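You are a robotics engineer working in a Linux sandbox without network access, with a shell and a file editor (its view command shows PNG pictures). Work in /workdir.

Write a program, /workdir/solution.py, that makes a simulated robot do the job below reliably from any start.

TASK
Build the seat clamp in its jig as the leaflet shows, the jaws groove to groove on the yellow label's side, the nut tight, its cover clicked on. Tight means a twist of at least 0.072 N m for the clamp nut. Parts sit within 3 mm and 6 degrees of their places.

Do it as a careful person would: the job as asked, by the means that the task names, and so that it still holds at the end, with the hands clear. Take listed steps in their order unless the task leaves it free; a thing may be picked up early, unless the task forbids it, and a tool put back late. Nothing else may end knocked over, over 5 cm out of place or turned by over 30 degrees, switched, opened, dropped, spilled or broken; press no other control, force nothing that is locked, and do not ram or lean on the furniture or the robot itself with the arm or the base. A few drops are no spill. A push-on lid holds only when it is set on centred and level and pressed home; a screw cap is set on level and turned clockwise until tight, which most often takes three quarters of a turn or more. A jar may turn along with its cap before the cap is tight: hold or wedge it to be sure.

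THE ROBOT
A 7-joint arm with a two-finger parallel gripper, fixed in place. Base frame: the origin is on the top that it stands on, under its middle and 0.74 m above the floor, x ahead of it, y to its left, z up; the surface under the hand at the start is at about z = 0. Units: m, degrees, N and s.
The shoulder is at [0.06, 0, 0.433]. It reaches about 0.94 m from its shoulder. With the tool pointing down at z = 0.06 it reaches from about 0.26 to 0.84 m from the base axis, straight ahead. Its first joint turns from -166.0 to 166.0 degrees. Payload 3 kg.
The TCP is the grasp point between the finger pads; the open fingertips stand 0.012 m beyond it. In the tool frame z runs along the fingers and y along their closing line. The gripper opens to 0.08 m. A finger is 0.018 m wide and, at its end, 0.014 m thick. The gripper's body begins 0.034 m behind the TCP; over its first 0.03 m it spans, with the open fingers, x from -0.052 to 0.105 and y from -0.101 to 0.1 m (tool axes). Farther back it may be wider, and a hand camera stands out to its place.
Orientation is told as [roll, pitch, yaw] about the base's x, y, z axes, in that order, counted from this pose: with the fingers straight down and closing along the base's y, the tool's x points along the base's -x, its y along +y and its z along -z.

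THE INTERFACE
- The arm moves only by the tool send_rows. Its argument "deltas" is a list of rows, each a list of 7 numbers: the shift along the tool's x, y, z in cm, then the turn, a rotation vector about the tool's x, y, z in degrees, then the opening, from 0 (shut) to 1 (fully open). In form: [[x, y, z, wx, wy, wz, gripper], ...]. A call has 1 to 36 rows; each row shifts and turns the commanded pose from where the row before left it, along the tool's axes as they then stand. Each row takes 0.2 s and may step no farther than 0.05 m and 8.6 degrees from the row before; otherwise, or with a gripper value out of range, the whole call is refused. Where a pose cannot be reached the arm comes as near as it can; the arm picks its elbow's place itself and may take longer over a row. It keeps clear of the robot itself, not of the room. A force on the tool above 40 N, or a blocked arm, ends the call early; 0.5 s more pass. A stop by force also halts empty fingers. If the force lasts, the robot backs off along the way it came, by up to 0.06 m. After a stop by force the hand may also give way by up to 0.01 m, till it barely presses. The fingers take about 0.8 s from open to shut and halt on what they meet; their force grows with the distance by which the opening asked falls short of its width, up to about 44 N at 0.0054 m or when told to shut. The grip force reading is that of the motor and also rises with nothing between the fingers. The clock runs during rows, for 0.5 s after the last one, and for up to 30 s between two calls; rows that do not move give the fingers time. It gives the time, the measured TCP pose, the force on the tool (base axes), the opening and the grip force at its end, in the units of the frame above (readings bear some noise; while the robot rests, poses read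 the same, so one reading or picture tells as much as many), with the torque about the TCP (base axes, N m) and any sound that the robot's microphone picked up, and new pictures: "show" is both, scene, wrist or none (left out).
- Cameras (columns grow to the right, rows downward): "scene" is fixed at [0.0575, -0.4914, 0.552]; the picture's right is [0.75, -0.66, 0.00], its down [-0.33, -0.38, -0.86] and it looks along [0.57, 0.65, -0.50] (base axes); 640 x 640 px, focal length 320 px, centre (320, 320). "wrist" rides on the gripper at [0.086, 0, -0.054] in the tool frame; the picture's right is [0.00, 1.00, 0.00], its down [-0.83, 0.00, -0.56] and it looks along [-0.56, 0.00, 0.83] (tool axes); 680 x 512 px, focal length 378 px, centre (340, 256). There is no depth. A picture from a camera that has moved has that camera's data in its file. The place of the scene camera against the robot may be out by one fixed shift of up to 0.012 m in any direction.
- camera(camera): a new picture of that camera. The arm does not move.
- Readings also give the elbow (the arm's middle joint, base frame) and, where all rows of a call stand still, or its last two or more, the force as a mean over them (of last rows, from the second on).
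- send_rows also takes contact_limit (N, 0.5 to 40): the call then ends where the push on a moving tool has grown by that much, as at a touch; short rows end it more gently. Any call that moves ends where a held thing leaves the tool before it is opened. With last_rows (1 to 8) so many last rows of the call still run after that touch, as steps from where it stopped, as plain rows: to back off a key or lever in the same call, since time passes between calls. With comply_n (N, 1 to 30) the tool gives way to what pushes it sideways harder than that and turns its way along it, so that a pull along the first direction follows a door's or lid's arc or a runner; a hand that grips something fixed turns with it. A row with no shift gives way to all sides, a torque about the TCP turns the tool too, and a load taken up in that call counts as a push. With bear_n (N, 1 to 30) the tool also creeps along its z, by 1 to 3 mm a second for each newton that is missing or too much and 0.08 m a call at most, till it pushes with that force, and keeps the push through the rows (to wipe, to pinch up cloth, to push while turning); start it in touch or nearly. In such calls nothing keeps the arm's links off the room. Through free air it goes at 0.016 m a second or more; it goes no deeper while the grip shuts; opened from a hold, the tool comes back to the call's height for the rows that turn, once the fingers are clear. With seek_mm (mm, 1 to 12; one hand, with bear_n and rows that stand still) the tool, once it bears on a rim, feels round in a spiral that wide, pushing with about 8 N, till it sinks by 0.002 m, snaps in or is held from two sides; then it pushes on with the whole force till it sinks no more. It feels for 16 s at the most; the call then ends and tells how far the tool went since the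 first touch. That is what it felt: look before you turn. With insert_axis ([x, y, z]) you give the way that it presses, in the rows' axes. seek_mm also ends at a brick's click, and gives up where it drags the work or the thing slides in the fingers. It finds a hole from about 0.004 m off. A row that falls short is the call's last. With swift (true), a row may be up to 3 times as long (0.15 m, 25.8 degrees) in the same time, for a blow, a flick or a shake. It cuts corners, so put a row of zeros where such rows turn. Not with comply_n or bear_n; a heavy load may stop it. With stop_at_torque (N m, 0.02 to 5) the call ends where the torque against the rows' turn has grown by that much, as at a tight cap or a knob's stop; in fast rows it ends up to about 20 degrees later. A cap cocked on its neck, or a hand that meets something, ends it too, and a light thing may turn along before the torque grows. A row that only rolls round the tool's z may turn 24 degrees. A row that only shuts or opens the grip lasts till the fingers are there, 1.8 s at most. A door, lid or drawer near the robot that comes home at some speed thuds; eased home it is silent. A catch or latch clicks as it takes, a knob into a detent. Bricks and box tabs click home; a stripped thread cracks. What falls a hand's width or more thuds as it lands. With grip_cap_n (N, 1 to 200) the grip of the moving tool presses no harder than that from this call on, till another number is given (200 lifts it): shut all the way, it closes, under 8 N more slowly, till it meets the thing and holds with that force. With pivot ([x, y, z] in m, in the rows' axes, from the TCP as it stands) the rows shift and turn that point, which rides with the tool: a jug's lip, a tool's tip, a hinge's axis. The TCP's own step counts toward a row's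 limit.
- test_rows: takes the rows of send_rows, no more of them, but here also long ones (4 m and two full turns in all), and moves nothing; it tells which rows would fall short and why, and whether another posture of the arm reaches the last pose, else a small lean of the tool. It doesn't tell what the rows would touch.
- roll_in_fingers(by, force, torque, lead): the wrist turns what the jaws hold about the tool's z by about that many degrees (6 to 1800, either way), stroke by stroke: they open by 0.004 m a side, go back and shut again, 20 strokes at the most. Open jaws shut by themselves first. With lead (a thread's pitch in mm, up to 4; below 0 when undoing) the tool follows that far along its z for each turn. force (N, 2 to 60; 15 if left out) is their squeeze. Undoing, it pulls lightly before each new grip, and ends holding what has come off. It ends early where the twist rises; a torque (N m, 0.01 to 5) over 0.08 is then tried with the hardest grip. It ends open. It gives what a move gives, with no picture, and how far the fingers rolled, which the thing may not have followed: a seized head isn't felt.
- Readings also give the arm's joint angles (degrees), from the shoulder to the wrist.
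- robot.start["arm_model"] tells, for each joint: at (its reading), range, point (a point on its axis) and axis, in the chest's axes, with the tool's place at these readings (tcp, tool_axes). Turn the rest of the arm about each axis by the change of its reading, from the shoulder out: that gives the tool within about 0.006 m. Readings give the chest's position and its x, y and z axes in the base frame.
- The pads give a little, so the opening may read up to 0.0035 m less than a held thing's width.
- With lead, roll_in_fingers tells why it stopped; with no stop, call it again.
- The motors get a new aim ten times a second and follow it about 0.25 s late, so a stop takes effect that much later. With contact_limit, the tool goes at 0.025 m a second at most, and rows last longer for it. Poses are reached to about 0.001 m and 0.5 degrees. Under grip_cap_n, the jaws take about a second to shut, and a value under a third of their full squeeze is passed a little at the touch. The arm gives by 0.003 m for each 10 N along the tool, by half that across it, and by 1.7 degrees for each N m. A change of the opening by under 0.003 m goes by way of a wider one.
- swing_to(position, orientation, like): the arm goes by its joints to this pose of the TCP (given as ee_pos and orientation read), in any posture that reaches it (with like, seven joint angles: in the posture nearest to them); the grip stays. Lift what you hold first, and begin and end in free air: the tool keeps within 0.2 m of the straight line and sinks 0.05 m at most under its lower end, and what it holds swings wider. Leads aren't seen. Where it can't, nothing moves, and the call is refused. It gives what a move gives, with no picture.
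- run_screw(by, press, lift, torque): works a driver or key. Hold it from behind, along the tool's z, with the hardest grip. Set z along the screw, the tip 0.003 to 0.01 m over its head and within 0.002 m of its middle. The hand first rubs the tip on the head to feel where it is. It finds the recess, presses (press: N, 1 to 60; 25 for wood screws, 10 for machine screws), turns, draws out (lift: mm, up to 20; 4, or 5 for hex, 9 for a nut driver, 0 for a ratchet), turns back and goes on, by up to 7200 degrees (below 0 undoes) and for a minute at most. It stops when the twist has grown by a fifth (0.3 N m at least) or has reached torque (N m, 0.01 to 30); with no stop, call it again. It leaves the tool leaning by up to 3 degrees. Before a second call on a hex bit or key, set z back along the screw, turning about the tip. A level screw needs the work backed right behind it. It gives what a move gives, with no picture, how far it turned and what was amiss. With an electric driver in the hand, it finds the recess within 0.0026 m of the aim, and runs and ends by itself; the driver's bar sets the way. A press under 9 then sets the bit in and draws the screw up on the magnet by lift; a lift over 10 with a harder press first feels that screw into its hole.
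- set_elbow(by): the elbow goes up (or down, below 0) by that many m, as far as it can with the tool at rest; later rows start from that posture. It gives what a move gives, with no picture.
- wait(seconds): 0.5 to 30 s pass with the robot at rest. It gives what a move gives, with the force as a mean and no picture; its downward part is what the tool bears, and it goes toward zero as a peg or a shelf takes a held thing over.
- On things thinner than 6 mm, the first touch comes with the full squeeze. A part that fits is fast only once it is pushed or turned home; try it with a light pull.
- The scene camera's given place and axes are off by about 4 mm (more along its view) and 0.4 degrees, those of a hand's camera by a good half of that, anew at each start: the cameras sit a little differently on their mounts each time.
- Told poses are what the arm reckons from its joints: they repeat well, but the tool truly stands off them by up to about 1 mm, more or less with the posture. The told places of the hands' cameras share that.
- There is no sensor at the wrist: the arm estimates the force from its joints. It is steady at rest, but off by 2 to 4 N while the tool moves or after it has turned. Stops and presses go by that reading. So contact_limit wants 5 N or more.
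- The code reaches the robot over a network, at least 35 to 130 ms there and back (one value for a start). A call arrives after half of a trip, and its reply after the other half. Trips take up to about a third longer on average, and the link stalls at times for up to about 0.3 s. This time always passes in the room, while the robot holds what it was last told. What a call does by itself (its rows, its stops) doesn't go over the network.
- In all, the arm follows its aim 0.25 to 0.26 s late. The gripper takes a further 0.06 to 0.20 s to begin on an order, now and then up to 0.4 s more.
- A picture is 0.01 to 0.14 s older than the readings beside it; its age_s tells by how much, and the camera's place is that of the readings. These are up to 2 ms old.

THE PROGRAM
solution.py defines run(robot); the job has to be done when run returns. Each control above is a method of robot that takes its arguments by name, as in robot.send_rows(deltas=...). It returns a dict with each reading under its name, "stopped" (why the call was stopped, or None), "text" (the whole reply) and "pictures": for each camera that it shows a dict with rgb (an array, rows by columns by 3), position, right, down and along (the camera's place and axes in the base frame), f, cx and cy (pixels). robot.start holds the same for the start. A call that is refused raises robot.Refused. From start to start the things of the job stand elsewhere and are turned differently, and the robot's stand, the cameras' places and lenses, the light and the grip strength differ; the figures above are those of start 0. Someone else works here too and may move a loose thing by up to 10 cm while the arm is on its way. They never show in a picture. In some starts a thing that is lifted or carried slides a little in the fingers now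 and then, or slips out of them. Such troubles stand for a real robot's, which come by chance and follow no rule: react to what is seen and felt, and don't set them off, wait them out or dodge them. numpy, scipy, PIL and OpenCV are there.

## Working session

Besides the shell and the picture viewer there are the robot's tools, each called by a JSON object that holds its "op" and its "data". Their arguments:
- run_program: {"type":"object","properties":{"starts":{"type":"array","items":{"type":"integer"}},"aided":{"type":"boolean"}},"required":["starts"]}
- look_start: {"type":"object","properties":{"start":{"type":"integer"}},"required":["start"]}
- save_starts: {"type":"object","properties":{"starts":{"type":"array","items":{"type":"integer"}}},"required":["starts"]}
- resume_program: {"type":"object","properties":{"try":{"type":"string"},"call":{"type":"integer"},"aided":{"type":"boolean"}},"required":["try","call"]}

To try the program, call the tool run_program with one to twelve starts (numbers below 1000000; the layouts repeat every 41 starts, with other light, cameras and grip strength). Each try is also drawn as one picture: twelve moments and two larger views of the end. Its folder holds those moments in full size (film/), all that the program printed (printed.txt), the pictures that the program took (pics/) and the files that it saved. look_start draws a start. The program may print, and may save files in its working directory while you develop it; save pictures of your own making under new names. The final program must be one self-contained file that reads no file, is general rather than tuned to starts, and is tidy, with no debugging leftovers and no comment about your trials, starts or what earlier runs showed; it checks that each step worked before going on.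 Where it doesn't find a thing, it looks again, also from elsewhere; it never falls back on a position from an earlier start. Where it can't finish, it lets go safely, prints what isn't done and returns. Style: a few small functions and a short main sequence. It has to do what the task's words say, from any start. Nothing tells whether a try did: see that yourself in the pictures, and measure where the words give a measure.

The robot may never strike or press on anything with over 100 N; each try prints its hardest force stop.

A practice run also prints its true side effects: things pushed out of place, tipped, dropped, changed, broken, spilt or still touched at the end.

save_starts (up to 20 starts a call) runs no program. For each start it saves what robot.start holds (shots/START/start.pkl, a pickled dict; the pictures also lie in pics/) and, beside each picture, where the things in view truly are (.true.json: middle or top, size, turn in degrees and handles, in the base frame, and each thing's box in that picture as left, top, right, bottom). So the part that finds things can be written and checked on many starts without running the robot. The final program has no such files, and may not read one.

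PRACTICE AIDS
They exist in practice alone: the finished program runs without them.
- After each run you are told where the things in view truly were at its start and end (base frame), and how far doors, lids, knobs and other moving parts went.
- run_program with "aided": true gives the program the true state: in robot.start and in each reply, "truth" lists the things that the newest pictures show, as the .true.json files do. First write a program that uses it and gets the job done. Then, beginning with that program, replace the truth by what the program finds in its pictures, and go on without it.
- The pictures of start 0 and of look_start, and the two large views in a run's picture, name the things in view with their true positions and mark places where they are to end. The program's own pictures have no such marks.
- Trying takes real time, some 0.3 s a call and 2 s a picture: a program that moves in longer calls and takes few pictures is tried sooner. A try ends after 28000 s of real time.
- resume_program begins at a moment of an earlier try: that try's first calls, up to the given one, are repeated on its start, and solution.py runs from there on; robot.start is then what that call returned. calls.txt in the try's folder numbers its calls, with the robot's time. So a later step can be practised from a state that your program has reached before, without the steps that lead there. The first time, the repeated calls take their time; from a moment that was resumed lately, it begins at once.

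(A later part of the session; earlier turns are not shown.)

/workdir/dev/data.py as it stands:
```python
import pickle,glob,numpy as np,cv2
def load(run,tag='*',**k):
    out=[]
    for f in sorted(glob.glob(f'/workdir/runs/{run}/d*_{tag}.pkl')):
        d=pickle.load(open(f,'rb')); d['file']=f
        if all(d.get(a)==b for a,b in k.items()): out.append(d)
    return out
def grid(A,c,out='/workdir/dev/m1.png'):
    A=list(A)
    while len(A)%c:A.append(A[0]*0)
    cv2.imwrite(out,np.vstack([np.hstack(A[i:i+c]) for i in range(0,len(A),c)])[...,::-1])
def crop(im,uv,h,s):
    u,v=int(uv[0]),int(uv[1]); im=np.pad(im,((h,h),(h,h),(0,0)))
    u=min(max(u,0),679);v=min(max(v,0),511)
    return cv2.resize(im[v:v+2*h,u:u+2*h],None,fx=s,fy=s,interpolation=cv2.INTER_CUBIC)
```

View /workdir/dev/m1.png

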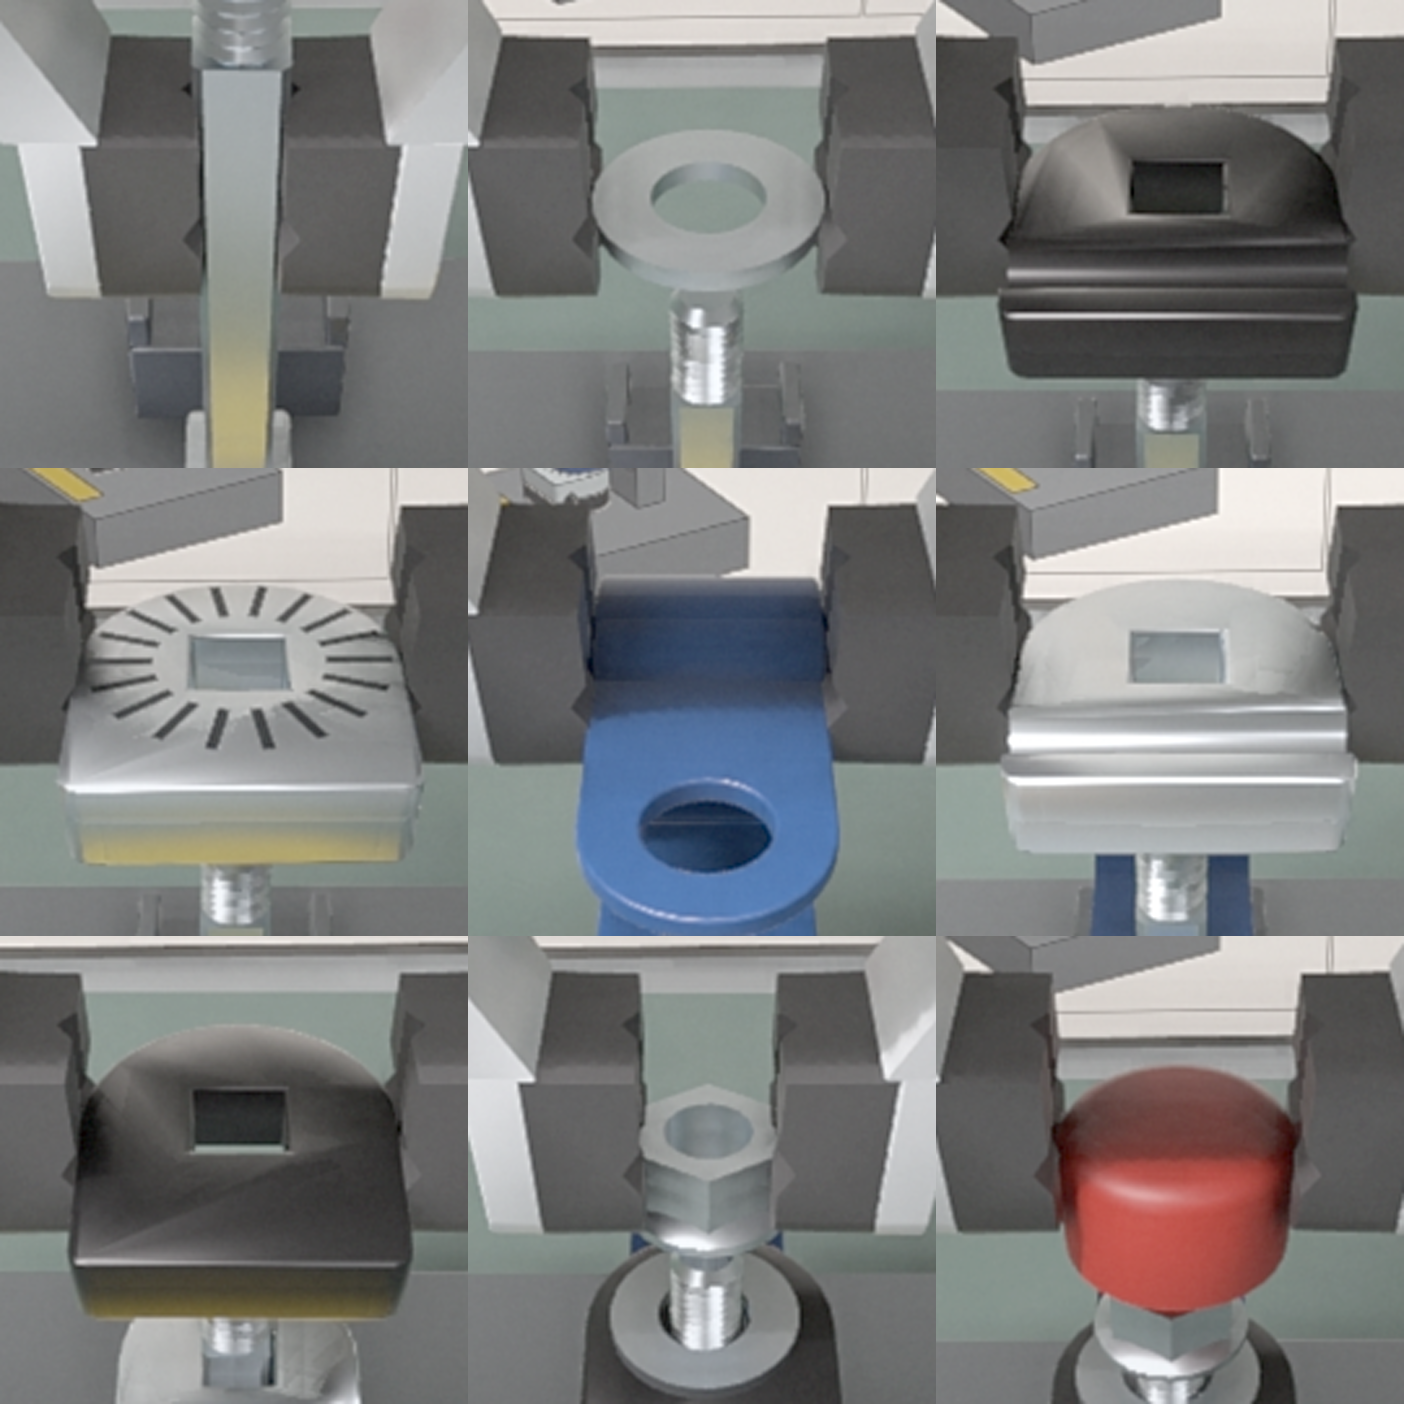

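```bash
cd /workdir && python -c "
import cv2,numpy as np
ims=[cv2.imread(f'runs/004_start3/c_{k}.png') for k in ('band_a','band_b','s2_b','b1_b','nut_b','bolt_b','jig_a','jig_b','x_a')]
print([i.shape for i in ims])
ims=[cv2.resize((255*(i[106:406,190:490]/255.)**0.7).astype('u1'),None,fx=1.6,fy=1.6,interpolation=cv2.INTER_CUBIC) for i in ims]
cv2.imwrite('dev/m1.png',np.vstack([np.hstack(ims[i:i+3]) for i in (0,3,6)]))
"
```

```text
[(512, 680, 3), (512, 680, 3), (512, 680, 3), (512, 680, 3), (512, 680, 3), (512, 680, 3), (512, 680, 3), (512, 680, 3), (512, 680, 3)]
```

View /workdir/dev/m1.png

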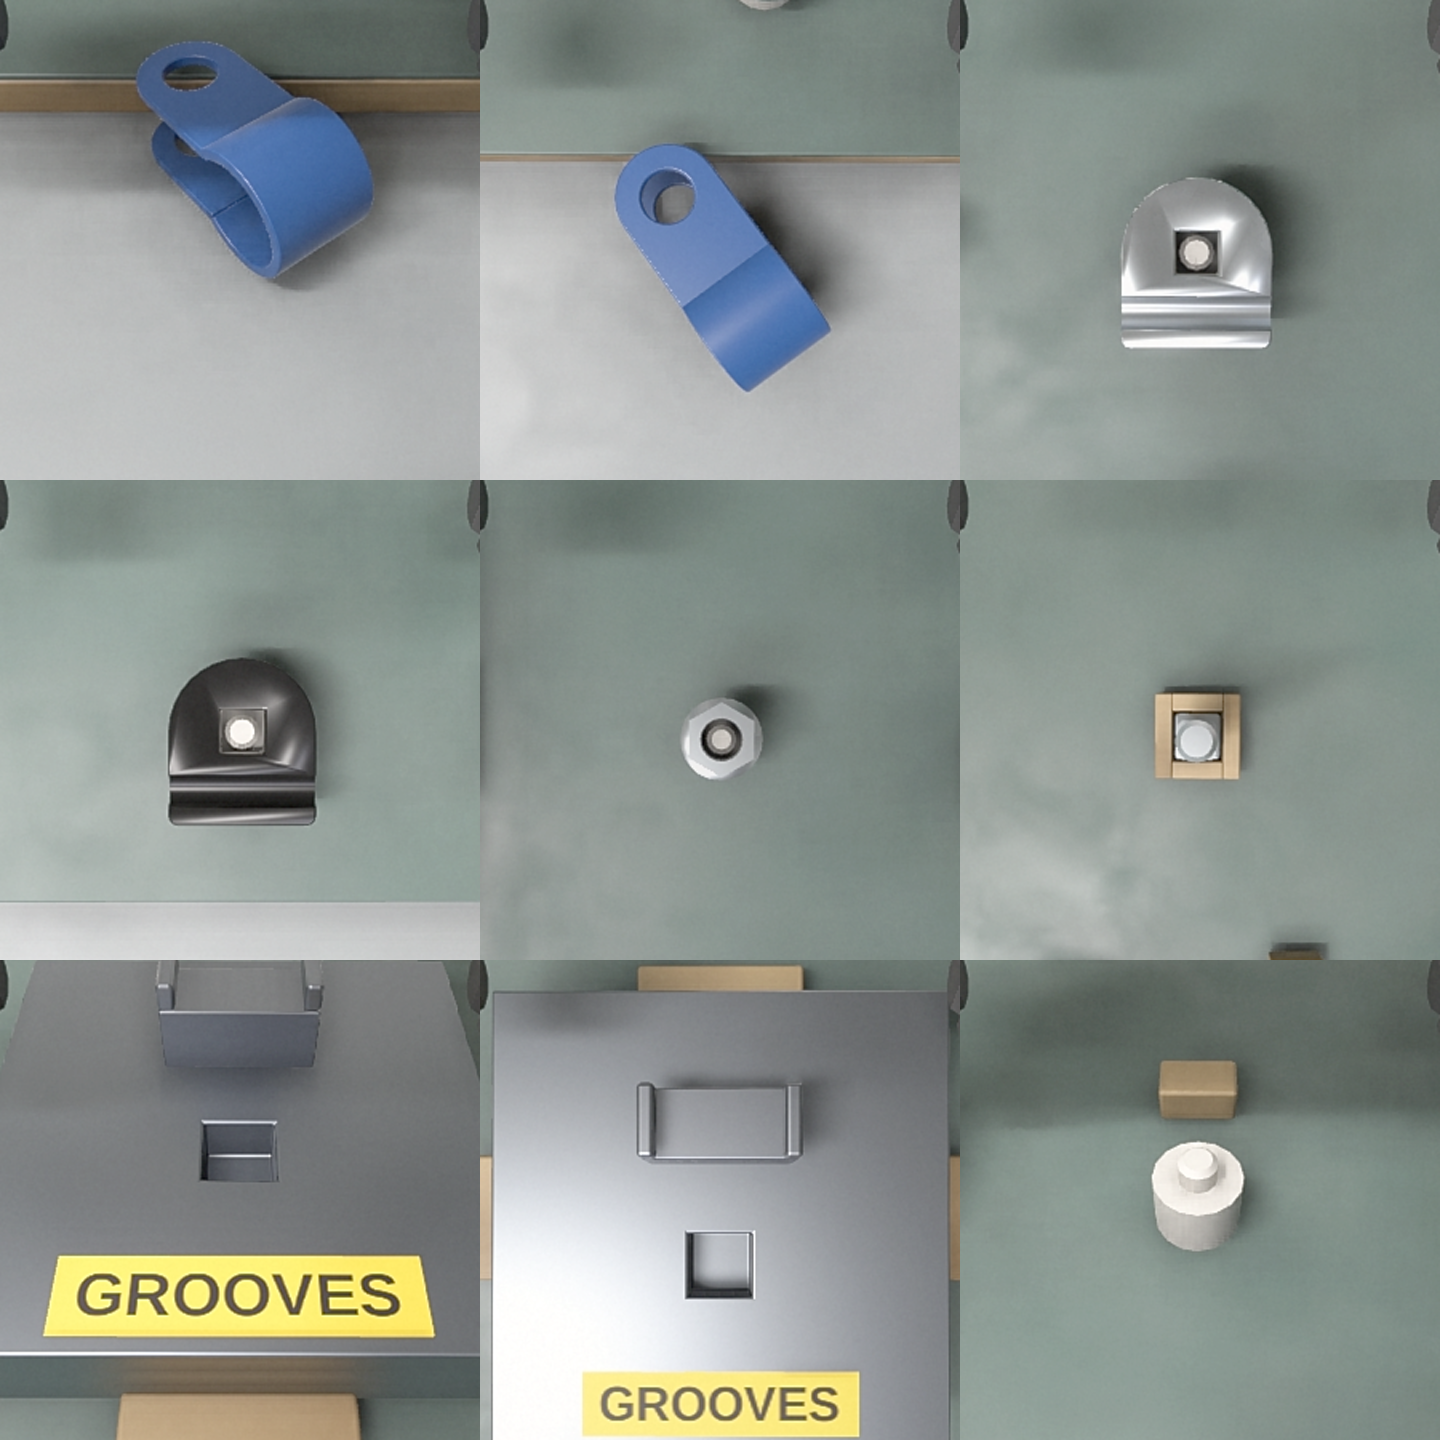

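```bash
mkdir -p /workdir/dev/src && cd /workdir/dev && cat > src/10_geometry.py <<'EOF'
"""Builds the seat clamp in its jig.

Lengths are in mm and angles in degrees. Poses are 4 x 4 matrices in the robot's base frame. The jig's own frame
lies on the table under the pocket, with the yellow label towards -y and the leaflet towards +y.
"""
from dataclasses import dataclass
from functools import cached_property, reduce
from itertools import product

import cv2
import numpy as np
from scipy.optimize import least_squares
from scipy.spatial.transform import Rotation


# ---------------------------------------------------------------- geometry

def shift(x=0.0, y=0.0, z=0.0):
    pose = np.eye(4)
    pose[:3, 3] = x, y, z
    return pose


def turn(axes, angles):
    pose = np.eye(4)
    pose[:3, :3] = Rotation.from_euler(axes, angles, degrees=True).as_matrix()
    return pose


def inverse(pose):
    return np.linalg.inv(pose)


def apply(pose, points):
    return np.asarray(points) @ np.swapaxes(pose[..., :3, :3], -1, -2) + pose[..., None, :3, 3]


def nudged(pose, change, axes=np.eye(3)):
    """The pose, shifted and turned about its own origin by six numbers that count along the given axes."""
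    result = shift(*(pose[:3, 3] + axes @ change[:3]))
    result[:3, :3] = Rotation.from_rotvec(axes @ change[3:], degrees=True).as_matrix() @ pose[:3, :3]
    return result


def difference(start, end):
    """The shift and the turn that lead from one pose to another, in the first one's axes."""
    step = inverse(start) @ end
    return np.r_[step[:3, 3], Rotation.from_matrix(step[:3, :3]).as_rotvec(degrees=True)]


def length(vectors):
    return np.linalg.norm(vectors, axis=-1)


def unit(vectors):
    return vectors / (length(vectors)[..., None] + 1e-9)


def lattice(step, *ranges):
    """Points that fill a box."""
    axes = [np.linspace(low, high, int(round((high - low) / step)) + 1) for low, high in ranges]
    return np.stack(np.meshgrid(*axes), -1).reshape(-1, len(ranges))


EOF
cat > src/20_shapes.py <<'EOF'
# ---------------------------------------------------------------- shapes, as distances that are negative inside

def union(*shapes):
    return reduce(np.minimum, shapes)


def common(*shapes):
    return reduce(np.maximum, shapes)


def radius(a, b):
    return np.sqrt(a * a + b * b)


def box(x, y, z, half_x, half_y, half_z):
    return common(abs(x) - half_x, abs(y) - half_y, abs(z) - half_z)

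D = dict(head=6.5, headh=10, shank=4, thread=4, shoulder=24, tip=37, wr=11, wh=5.4, wt=1, jr=15, jl=18, jh=4.6, gy=12, gz=5, gr=3.5, jt=4,
         ly=28.5, lr=13.5, lt=2.5, ez=10, er=11, eh=5.5, bw=11, af=6.5, fr=8.5, fh=1.5, nh=4, nt=4, cr=12, ct=6.5, cc=3, ci=9, cd=4, cb=6.5)

def bolt_shape(x, y, z):
    thread = common(radius(x, y) - D['thread'], abs(z) - D['tip'])
    return union(box(x, y, z + 37 - D['headh']/2, D['head'], D['head'], D['headh']/2), box(x, y, z + 6, D['shank'], D['shank'], D['shoulder']+6), thread)


def washer_shape(x, y, z):
    return common(radius(x, y) - D['wr'], D['wh'] - radius(x, y), abs(z) - D['wt'])


def jaw_shape(x, y, z):
    """Groove up, at the -y end."""
    outline = common(radius(x, np.maximum(y, 0)) - D['jr'], -D['jl'] - y, abs(z) - D['jt'])
    return common(outline, D['jh'] - common(abs(x), abs(y)), D['gr'] - radius(y + D['gy'], z - D['gz']))


def band_shape(x, y, z):
    """The ears' holes on the z axis, the loop towards +y."""
    loop = radius(y - D['ly'], z)
    outside = union(loop - D['lr'], common(abs(z) - D['ez'], y - D['ly']))
    inside = union(loop - D['lr'] + D['lt'], common(abs(z) - D['ez'] + D['lt'], y - D['ly']))
    return common(outside, -inside, radius(x, np.minimum(y, 0)) - D['er'], D['eh'] - radius(x, y))


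def nut_shape(x, y, z):
    hexagon = common(abs(x), 0.5 * abs(x) + 0.866 * abs(y)) - D['af']
    flange = common(radius(x, y) - D['fr'], z + D['nt'] - D['fh'])
    return common(union(hexagon, flange), D['nh'] - radius(x, y), abs(z) - D['nt'])


def cover_shape(x, y, z):
    outside = radius(np.maximum(radius(x, y) - D['cr'] + D['cc'], 0), np.maximum(z - D['ct'] + D['cc'], 0)) - D['cc']
    return common(outside, -D['cb'] - z, -common(radius(x, y) - D['ci'], z - D['cd']))


def normals(shape, points):
    here = shape(*points.T)
    return unit(np.stack([shape(*(points + step).T) - here for step in np.eye(3) * 0.01], -1))


class Solid:
    """A shape with points on its skin and the edges that it shows."""

    def __init__(self, shape):
        self.shape = shape
        points = lattice(1.5, (-18, 18), (-21, 45), (-39, 39))
        points = points[abs(shape(*points.T)) < 0.8]
        for _ in range(3):
            points = points - shape(*points.T)[:, None] * normals(shape, points)
        self.skin = points
        self.middle = (points.min(0) + points.max(0)) / 2
        self.size = length(points - self.middle).max() + 1.5

    def trace(self, eye, rays):
        """How far each ray goes till it meets the shape; infinite where it misses."""
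        distance = length(self.middle - eye)
        depth, going = np.full(len(rays), distance - self.size), np.arange(len(rays))
        for _ in range(50):
            gap = self.shape(*(eye + rays[going] * depth[going, None]).T.astype("f4", order="C"))
            depth[going] += gap
            going = going[(gap > 0.02) & (depth[going] < distance + self.size)]
        depth[self.shape(*(eye + rays * depth[:, None]).T) > 0.1] = np.inf
        return depth

    def edges(self, eye, grain):
        """Points and directions of the outline and creases seen from the eye, all in the solid's frame."""
        ahead = self.middle - eye
        right = unit(np.cross(ahead, (0.9, 0.4, 0.1)))
        down = unit(np.cross(ahead, right))
        steps = np.arange(-self.size, self.size, grain)
        rays = unit(ahead + steps[None, :, None] * right + steps[:, None, None] * down)
        depth = self.trace(eye, rays.reshape(-1, 3)).reshape(rays.shape[:2])
        met = np.isfinite(depth)
        points = eye + rays[met] * depth[met, None]
        facing = normals(self.shape, points)
        planes = np.zeros((*met.shape, 4), "f4")
        planes[met] = np.c_[facing, (facing * (points - self.middle)).sum(1) / 10]
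        falling, rising = planes[1:, 1:] - planes[:-1, :-1], planes[:-1, 1:] - planes[1:, :-1]
        tensor = edge_tensor((falling + rising) / 2, (falling - rising) / 2)
        rows, columns = np.nonzero(tensor[..., 2] > 0.16)
        cosine, sine, _ = cv2.GaussianBlur(tensor, (0, 0), 1.2)[rows, columns].T
        angle = np.arctan2(sine, cosine)[:, None] / 2
        nearest = union(*(depth[rows + i, columns + j] for i, j in product((0, 1), repeat=2)))
        points = eye + (rays[rows, columns] + rays[rows + 1, columns + 1]) / 2 * nearest[:, None]
        return points, np.cos(angle) * down - np.sin(angle) * right


JD = [30, 7, -30, 7.1, 50, 10]
class JigMarks:
    """The rims of the jig's label, pocket and top."""

    @staticmethod
    def edges(eye, grain):
        points, directions = [], []
        for y, half_x, half_y in ((JD[2], JD[0], JD[1]), (0, JD[3], JD[3]), (JD[5], JD[4], JD[4])):
            corners = np.array([(-1, -1, 0), (1, -1, 0), (1, 1, 0), (-1, 1, 0)]) * (half_x, half_y, 0) + (0, y, 34)
            for start, end in zip(corners, np.roll(corners, 1, axis=0)):
                shares = np.linspace(0.1, 0.9, int(length(end - start) / grain / 2))
                points += [start + share * (end - start) for share in shares]
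                directions += [unit(end - start)] * len(shares)
        return np.array(points), np.array(directions)


EOF
cat > src/40_vision.py <<'EOF'
# ---------------------------------------------------------------- pictures

def edge_tensor(across, down):
    """From slopes in several channels: the doubled edge angle's cosine and sine times the energy, and the energy."""
    xx, xy, yy = (across * across).sum(-1), (across * down).sum(-1), (down * down).sum(-1)
    return np.dstack([xx - yy, 2 * xy, xx + yy])


def sample(image, pixels):
    """The image's values at rows of pixels; zero outside it."""
    return cv2.remap(image, pixels.astype("f4"), None, cv2.INTER_LINEAR)


def blurred(image, sigma):
    return cv2.GaussianBlur(image.astype("f4"), (0, 0), sigma)


class View:
    """A picture and the pose of its camera."""

    def __init__(self, picture, camera):
        self.rgb, self.camera = picture["rgb"], camera
        self.focal, self.centre = picture["f"], np.array([picture["cx"], picture["cy"]]) - 0.5

    def pixels(self, points):
        local = (points - self.camera[:3, 3]) @ self.camera[:3, :3]
        return local[..., :2] / np.maximum(local[..., 2:], 1) * self.focal + self.centre

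    @cached_property
    def tensor(self):
        smooth = blurred(self.rgb, 0.7)
        light = blurred(self.rgb.mean(2), 4)[..., None] + 25
        return edge_tensor(*(cv2.Scharr(smooth, -1, *way) / 32 / light for way in ((1, 0), (0, 1))))

    @cached_property
    def faint(self):
        """The energy of an edge that barely stands out from the picture's grain."""
        return FAINT * float(np.percentile(self.tensor[::4, ::4, 2], 40)) + FLOOR

    @cached_property
    def field(self):
        """Doubled edge angles as vectors, nearly of unit length along any clear edge."""
        return self.tensor[..., :2] / (cv2.dilate(self.tensor[..., 2], np.ones((3, 3)))[..., None] + self.faint)

    def outline(self, solid, pose, grain):
        """The solid's edges here: their points in its own frame, and their normals in the picture."""
        points, directions = solid.edges((inverse(pose) @ self.camera)[:3, 3], grain)
        pixels = self.pixels(apply(pose, points))
        along = unit(self.pixels(apply(pose, points + directions)) - pixels)
        return points, along[:, ::-1] * (1, -1)

    def agreement(self, pixels, across):
        """From -1 to 1, how well the picture has edges with these normals at rows of pixels."""
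        return (sample(self.field, pixels) * doubled(across)).sum(-1)

    def nearest_edges(self, pixels, across, reach):
        """How far along each normal the picture has an edge, and how clear that edge is."""
        steps = np.arange(-reach, reach + 1.0)
        tensor = sample(self.tensor, pixels + steps[:, None, None] * across)
        energy = np.maximum((tensor[..., :2] * doubled(across)).sum(-1), 0)
        before, here, after = np.sqrt([energy[:-2], energy[1:-1], energy[2:]])
        merit = (here >= before) * (here > after) * here / (here + 2 * np.sqrt(self.faint))
        best = np.argmax(merit / (1 + (steps[1:-1, None] / reach) ** 2), axis=0), np.arange(len(pixels))
        between = (after - before)[best] / (2 * (2 * here - before - after)[best].clip(1e-6))
        return steps[1:-1][best[0]] + between.clip(-0.5, 0.5), merit[best]

FAINT, FLOOR = 6, 1e-4

def doubled(across):
    return np.stack([across[:, 0] ** 2 - across[:, 1] ** 2, 2 * across[:, 0] * across[:, 1]], -1)


def slide(solid, views, pose, offsets, grain=0.8):
    """The best match between the solid's edges and the views over shifts of the pose, and the pose that has it."""
    scores = []
    for view in views:
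        points, across = view.outline(solid, pose, grain)
        scores.append(view.agreement(view.pixels(apply(pose, points) + offsets[:, None]), across).mean(1))
    score = np.mean(scores, axis=0)
    return score.max(), shift(*offsets[score.argmax()]) @ pose


def refine(solid, views, pose, freedom, axes=np.eye(3), prior=None):
    """Pulls the solid's edges onto those in the views; freedom tells how far it may be from the prior pose."""
    prior = pose if prior is None else prior
    for reach in (6, 4, 3, 3):
        strayed = (difference(prior, pose).reshape(2, 3) @ prior[:3, :3].T @ axes).ravel()
        slopes, misses = [np.diag(1 / np.array(freedom))], [-strayed / freedom]
        for view in views:
            points, across = view.outline(solid, pose, 0.4)
            pixels = view.pixels(apply(pose, points))
            miss, clarity = view.nearest_edges(pixels, across, reach)
            moved = [view.pixels(apply(nudged(pose, step, axes), points)) - pixels for step in np.eye(6) * 0.1]
            slopes.append((np.array(moved) * across).sum(-1).T / 0.1 * clarity[:, None])
            misses.append(miss * clarity)
        slopes, misses, change = np.vstack(slopes), np.concatenate(misses), np.zeros(6)
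        for tolerance in np.geomspace(reach / 2, 0.5, 6):
            weights = 0.15 / np.sqrt(1 + ((misses - slopes @ change) / tolerance) ** 2)
            weights[:6] = 1
            change = np.linalg.lstsq(slopes * weights[:, None], misses * weights, rcond=None)[0]
        pose = nudged(pose, change, axes)
    return slide(solid, views, pose, np.zeros((1, 3)), 0.4)


EOF
cat > lib.py <<'EOF'
import glob,sys,pickle,time
sys.path.insert(0,'/workdir/dev')
for f in sorted(glob.glob('/workdir/dev/src/*.py')): exec(compile(open(f).read(),f,'exec'))
from data import load,grid,crop
np.set_printoptions(precision=2,suppress=True,linewidth=200)
def T(R,p):
    M=np.eye(4); M[:3,:3]=R; M[:3,3]=np.array(p)*1000; return M
def told(pic): return T(np.array([pic['right'],pic['down'],pic['along']]).T,pic['position'])
def tool_of(d): return T(d['R'],d['p'])
def draw(view,solid,pose,h=60,s=3,more=()):
    c=view.pixels(apply(pose,[getattr(solid,'middle',(0,0,34))]))[0]; c=np.clip(c.astype(int),0,[679,511])
    im=crop((255*(view.rgb/255.)**0.7).astype('u1'),c,h,s).copy()
    for (so,po),col in zip([(solid,pose),*more],[(0,255,0),(255,0,255),(255,255,0)]):
        pts,ac=view.outline(so,po,0.5)
        for u in (view.pixels(apply(po,pts))-c+h+0.5)*s-0.5:
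            u=np.round(u).astype(int)
            if 0<=u[0]<im.shape[1] and 0<=u[1]<im.shape[0]: im[u[1],u[0]]=col
    return im[::-1,::-1]
EOF
cat > c1.py <<'EOF'
from lib import *
import lib
res={}
for s in (0,1,5,6,9,19,27,34):
    Ds=[d for t in ('over','survey','cal') for d in load(f'014_start{s}',t)]
    J=T(Ds[0]['B'],Ds[0]['O']); M=inverse(tool_of(Ds[0]))@told(Ds[0]['pic']); M[:3,:3]=Rotation.from_matrix(M[:3,:3]).as_matrix()
    P=JigMarks.edges(None,3)[0]; seen=[]; sc=[]
    for d in Ds:
        v=View(d['pic'],tool_of(d)@M)
        s0,p=slide(JigMarks,[v],J,lattice(0.7,(-7,7),(-7,7),(0,0)))
        s1,p=refine(JigMarks,[v],p,(5,5,5,.5,.5,2)); seen.append(v.pixels(apply(p,P))); sc.append((s0,s1))
    def solve(idx):
        def f(x):
            return np.concatenate([(View(Ds[i]['pic'],tool_of(Ds[i])@nudged(M,x[:6])).pixels(apply(nudged(J,x[6:]),P))-seen[i]).ravel()*0.15 for i in idx]+[x/[3,3,3,.3,.3,.3,20,20,1,.1,.1,5]])
        r=least_squares(f,np.zeros(12)); return r.x,np.sqrt((r.fun[:-12].reshape(len(idx),-1)**2).mean(1))/0.15
    print(s,np.array(sc)[:,1], 'faint',v.faint)
    for idx in (range(7),(0,3,4,5,6),(3,4,5,6),(0,3,5,6),(0,4,6)):
        x,e=solve(idx); print('  ',nudged(M,x[:6])[:3,3],x[3:6],x[6:],e)
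        if len(idx)==7: res[s]=(nudged(M,x[:6]),nudged(J,x[6:]))
pickle.dump(res,open('cal.pkl','wb'))
EOF
time python c1.py
```

```text
0 [0.83 0.71 0.81 0.62 0.69 0.71 0.62] faint 0.0007385339074768126
   [ 83.56  -0.67 -52.09] [-0.07 -0.   -0.22] [-0.07  0.04  0.5  -0.01  0.   -0.12] [0.35 0.29 0.26 0.46 0.54 0.33 0.25]
   [ 83.6   -0.5  -52.12] [-0.08 -0.   -0.08] [-0.07  0.03  0.45 -0.01 -0.   -0.27] [0.37 0.5  0.5  0.31 0.29]
   [ 83.48  -0.2  -52.08] [-0.    0.04 -0.01] [-0.05  0.04  0.36 -0.01 -0.   -0.34] [0.47 0.51 0.33 0.26]
   [ 83.41  -0.48 -51.92] [-0.08 -0.01 -0.08] [ 0.04 -0.03  0.47 -0.    0.   -0.25] [0.4  0.27 0.22 0.2 ]
   [ 83.85  -0.54 -52.36] [-0.09  0.01 -0.07] [-0.17  0.1   0.41 -0.01 -0.   -0.26] [0.33 0.16 0.4 ]
1 [0.81 0.64 0.82 0.63 0.77 0.74 0.62] faint 0.0009192704408429563
   [ 82.66   1.   -50.55] [ 0.17  0.03 -0.15] [-0.3  -0.09  0.12  0.01  0.    0.03] [0.38 0.22 0.36 0.34 0.47 0.39 0.31]
   [ 82.54   1.01 -50.54] [0.06 0.06 0.06] [-0.31 -0.09  0.15  0.01  0.   -0.21] [0.32 0.3  0.45 0.4  0.27]
   [ 82.67   0.76 -50.6 ] [-0.01 -0.01 -0.01] [-0.31 -0.08  0.36  0.01  0.   -0.15] [0.28 0.45 0.42 0.25]
   [ 82.68   1.01 -50.56] [0.06 0.06 0.06] [-0.22 -0.    0.14  0.    0.   -0.21] [0.31 0.21 0.22 0.29]
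   [ 82.41   1.05 -50.7 ] [0.07 0.07 0.06] [-0.4  -0.16  0.12  0.    0.   -0.16] [0.32 0.14 0.21]
5 [0.84 0.67 0.86 0.53 0.79 0.74 0.67] faint 0.00036515467470744624
   [ 81.01   0.69 -51.96] [-0.21  0.03 -0.09] [-0.11  0.77  0.01 -0.02 -0.    0.11] [0.49 0.17 0.31 2.95 2.01 0.25 1.8 ]
   [ 80.95   0.73 -51.97] [-0.16  0.04 -0.16] [-0.11  0.77  0.11 -0.02 -0.    0.2 ] [0.5  2.94 2.01 0.28 1.8 ]
   [ 81.19   1.45 -52.08] [ 0.03 -0.08  0.03] [-0.12  0.79  0.44 -0.02 -0.    0.06] [2.85 2.01 0.3  1.88]
   [ 80.54   1.17 -51.87] [-0.16  0.02 -0.18] [ 0.29  1.28  0.1  -0.01  0.01  0.23] [0.51 1.52 1.37 1.86]
   [ 82.03   1.06 -52.24] [-0.06 -0.04 -0.05] [-0.15 -0.06  0.37 -0.   -0.    0.15] [0.26 0.13 0.32]
6 [0.81 0.63 0.83 0.49 0.79 0.55 0.64] faint 0.0003984932798426598
   [ 88.09  -0.37 -56.39] [0.05 0.07 0.12] [ 1.42 -0.3  -0.59  0.   -0.01  0.01] [0.2  0.5  0.33 1.42 1.6  1.84 1.1 ]
   [ 87.85  -0.54 -56.27] [0.02 0.11 0.06] [ 1.41 -0.3  -0.46  0.01 -0.01  0.07] [0.18 1.43 1.67 1.72 1.15]
   [ 88.02  -0.69 -56.32] [-0.02  0.03  0.02] [ 1.4  -0.3  -0.25  0.01 -0.01  0.1 ] [1.42 1.67 1.7  1.18]
   [ 87.26  -0.33 -55.84] [0.01 0.07 0.06] [ 1.87 -0.43 -0.4   0.02  0.    0.01] [0.25 0.91 1.21 1.26]
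   [ 89.16  -0.96 -56.98] [0.02 0.03 0.01] [ 1.27 -0.28 -0.29  0.   -0.    0.22] [0.07 0.22 0.15]
9 [0.85 0.69 0.83 0.59 0.69 0.77 0.71] faint 0.0004032156964763999
   [ 83.44   0.62 -52.82] [-0.06  0.08  0.01] [ 0.22  0.11  0.16 -0.01  0.   -0.15] [0.24 0.22 0.28 0.46 0.34 0.17 0.36]
   [ 83.57   0.68 -52.88] [-0.02  0.05 -0.02] [ 0.22  0.11  0.14 -0.01 -0.   -0.13] [0.24 0.44 0.3  0.2  0.39]
   [ 83.62   0.7  -52.89] [-0.02  0.02 -0.01] [ 0.22  0.12  0.22 -0.01 -0.   -0.14] [0.44 0.3  0.2  0.38]
   [ 83.5    0.61 -52.78] [-0.02  0.04 -0.01] [ 0.14  0.07  0.14 -0.01  0.   -0.13] [0.25 0.32 0.22 0.37]
   [ 83.5    0.7  -52.99] [-0.03  0.09 -0.02] [ 0.29  0.26  0.06 -0.    0.   -0.07] [0.21 0.11 0.22]
19 [0.81 0.74 0.81 0.5  0.58 0.52 0.68] faint 0.00035236541841877624
   [ 85.91   0.62 -55.03] [0.02 0.08 0.21] [-0.52  1.23 -0.75  0.02  0.01 -0.04] [0.32 0.6  0.49 1.4  1.53 1.79 1.63]
   [ 85.78   0.48 -54.95] [0.05 0.05 0.06] [-0.52  1.22 -0.38  0.03  0.01  0.11] [0.42 1.47 1.42 1.67 1.74]
   [ 85.96   0.2  -55.01] [-0.02 -0.04 -0.01] [-0.54  1.22 -0.12  0.03  0.01  0.16] [1.47 1.41 1.63 1.77]
   [ 85.71   0.45 -55.46] [0.05 0.05 0.07] [-0.33  0.97 -0.48  0.02  0.01  0.09] [0.38 1.26 1.48 1.69]
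   [ 86.86   0.43 -54.8 ] [ 0.05 -0.09  0.05] [-0.36  1.18  0.05  0.01  0.01  0.2 ] [0.38 0.78 0.85]
27 [0.78 0.62 0.78 0.6  0.72 0.73 0.6 ] faint 0.0014791637611575425
   [ 90.06   1.73 -57.22] [-0.02  0.02  0.12] [-0.28 -0.41 -0.16 -0.    0.01  0.03] [0.1  0.39 0.13 0.36 0.31 0.32 0.34]
   [ 90.01   1.7  -57.2 ] [0.03 0.04 0.02] [-0.28 -0.41 -0.19  0.    0.    0.13] [0.13 0.36 0.32 0.31 0.34]
   [ 89.97   1.51 -57.19] [-0.02  0.06 -0.02] [-0.28 -0.42 -0.25  0.    0.    0.16] [0.38 0.32 0.31 0.32]
   [ 89.9    1.68 -57.12] [0.03 0.04 0.03] [-0.24 -0.49 -0.19  0.    0.01  0.09] [0.14 0.18 0.38 0.35]
   [ 89.97   1.86 -57.1 ] [0.04 0.06 0.05] [-0.39 -0.38 -0.2   0.    0.    0.18] [0.16 0.16 0.18]
34 [0.82 0.71 0.81 0.69 0.68 0.52 0.65] faint 0.0004850735374726355
   [ 85.66  -2.74 -51.57] [-0.2   0.22 -0.2 ] [ 0.18  0.99  0.22 -0.    0.03 -0.  ] [0.23 0.85 0.55 0.9  0.51 2.12 1.07]
   [ 86.08  -2.42 -51.79] [-0.08  0.15 -0.18] [ 0.19  1.    0.06 -0.    0.03  0.02] [0.45 1.07 0.55 1.88 1.18]
   [ 86.27  -1.54 -51.87] [0.14 0.07 0.05] [ 0.22  1.01  0.29 -0.    0.03 -0.16] [1.01 0.55 1.82 1.27]
   [ 86.21  -2.31 -51.97] [-0.09  0.17 -0.18] [ 0.33  1.09  0.07 -0.01  0.03  0.04] [0.45 1.24 1.67 1.23]
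   [ 85.72  -1.88 -51.32] [-0.04  0.15 -0.05] [-0.25  0.92  0.16 -0.01  0.   -0.11] [0.25 0.19 0.38]
real	0m9.883s
user	0m9.889s
sys	0m0.953s
```

```bash
cd /workdir/dev && cat > c2.py <<'EOF'
from lib import *
C=pickle.load(open('cal.pkl','rb')); ims=[]
for s in (5,6,19,34,0):
    M,J=C[s]
    for d in load(f'014_start{s}','cal'):
        v=View(d['pic'],tool_of(d)@M)
        s0,p=slide(JigMarks,[v],J,lattice(0.7,(-7,7),(-7,7),(0,0)))
        s1,p=refine(JigMarks,[v],p,(5,5,5,.5,.5,2))
        print(s,difference(J,p),d['joints'],(inverse(tool_of(d))@told(d['pic']))[:3,3],d['pic']['age_s'],round(s1,2))
        ims.append(draw(v,JigMarks,p,170,1))
grid(ims[:16],4)
EOF
python c2.py
```

```text
5 [ 1.61 -0.02  0.48  0.01  0.02 -0.02] [140.6, 52.2, -57.6, 127.9, 72.8, 45.1, 118.6] [ 86.38   0.69 -54.31] 0.024 0.69
5 [ 0.93 -1.   -0.1  -0.2  -0.03  0.02] [105.2, 31.5, -22.7, 131.7, 32.2, 21.7, -124.5] [ 85.88  -0.64 -54.35] 0.038 0.8
5 [-0.08  0.08 -0.07  0.04 -0.12 -0.05] [121.2, 37.3, -37.5, 129.5, 50.5, 28.5, -46.8] [ 85.21  -0.44 -54.2 ] 0.023 0.74
5 [ 0.7   0.61  0.56  0.09 -0.01  0.08] [133.8, 45.8, -49.8, 127.9, 64.0, 37.0, 35.9] [ 85.12   0.34 -54.39] 0.041 0.68
6 [ 1.44 -0.27 -0.85 -0.02  0.02 -0.04] [75.3, 39.2, -43.9, 132.5, 59.2, 30.9, 118.5] [ 86.12  -0.62 -54.8 ] 0.028 0.69
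6 [ 0.43 -1.4  -0.82 -0.16  0.01  0.2 ] [22.7, 26.7, 1.3, 137.2, -2.6, 16.3, -108.6] [ 84.78  -0.73 -54.3 ] 0.036 0.8
6 [-1.34 -0.41 -0.94  0.02 -0.1  -0.01] [42.1, 27.8, -14.1, 136.5, 23.0, 17.7, -37.6] [ 85.18   0.86 -54.35] 0.026 0.8
6 [-0.22  1.03 -0.67  0.02 -0.02  0.02] [60.5, 32.1, -30.0, 134.4, 43.4, 23.0, 38.3] [ 86.39   0.5  -54.2 ] 0.026 0.64
19 [ 2.26 -0.21 -1.22  0.01 -0.01  0.15] [62.3, 37.6, -37.7, 129.5, 50.7, 28.7, 118.8] [ 86.27  -0.98 -54.4 ] 0.014 0.72
19 [ 1.46 -2.54 -1.82 -0.23 -0.   -0.13] [9.2, 28.9, 8.0, 133.2, -11.8, 18.3, -107.4] [ 84.9   -0.35 -54.55] 0.034 0.69
19 [ 0.04 -0.98 -0.82 -0.02  0.12 -0.28] [29.4, 29.0, -8.5, 133.1, 13.7, 18.6, -35.9] [ 85.04   0.89 -54.75] 0.044 0.58
19 [-0.08  1.6  -1.25  0.   -0.03  0.17] [49.1, 32.4, -25.4, 131.4, 36.4, 23.0, 38.0] [ 86.36   0.53 -54.75] 0.021 0.68
34 [-0.89  0.2   1.01  0.03  0.01  0.01] [-49.6, 23.5, 19.3, 147.3, -37.0, 12.9, -175.4] [ 86.5    0.24 -54.1 ] 0.035 0.68
34 [ 0.26  1.41  0.62 -0.21 -0.01 -0.01] [-29.2, 21.4, 4.2, 149.4, -9.4, 9.2, -106.3] [ 85.8  -0.8 -54.2] 0.022 0.72
34 [ 1.27  0.6   0.53  0.03 -0.13 -0.09] [-9.4, 21.8, -9.6, 148.7, 19.0, 10.6, -36.9] [ 84.49  -0.1  -54.26] 0.031 0.75
34 [ 0.55 -0.48  0.9  -0.04 -0.01  0.04] [11.2, 25.0, -25.6, 146.4, 44.1, 15.0, 34.5] [ 85.6    0.95 -54.25] 0.028 0.64
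0 [-0.48  0.09  0.69 -0.01  0.    0.03] [99.6, 65.3, -65.0, 124.1, 80.9, 56.3, 118.9] [ 85.42   1.04 -54.2 ] 0.034 0.62
0 [ 0.09  0.28  0.   -0.21 -0.01  0.07] [85.3, 46.4, -48.9, 125.8, 62.7, 37.7, -144.9] [ 86.64   0.05 -54.05] 0.053 0.7
0 [ 0.25  0.18  0.11  0.04 -0.13 -0.18] [92.6, 54.2, -56.8, 124.7, 71.3, 45.7, -58.4] [ 85.98  -1.09 -54.3 ] 0.024 0.71
0 [-0.05 -0.18  0.58  0.04 -0.02 -0.  ] [96.5, 60.1, -61.5, 124.2, 76.7, 51.7, 29.8] [ 84.38  -0.24 -54.25] 0.025 0.63
```

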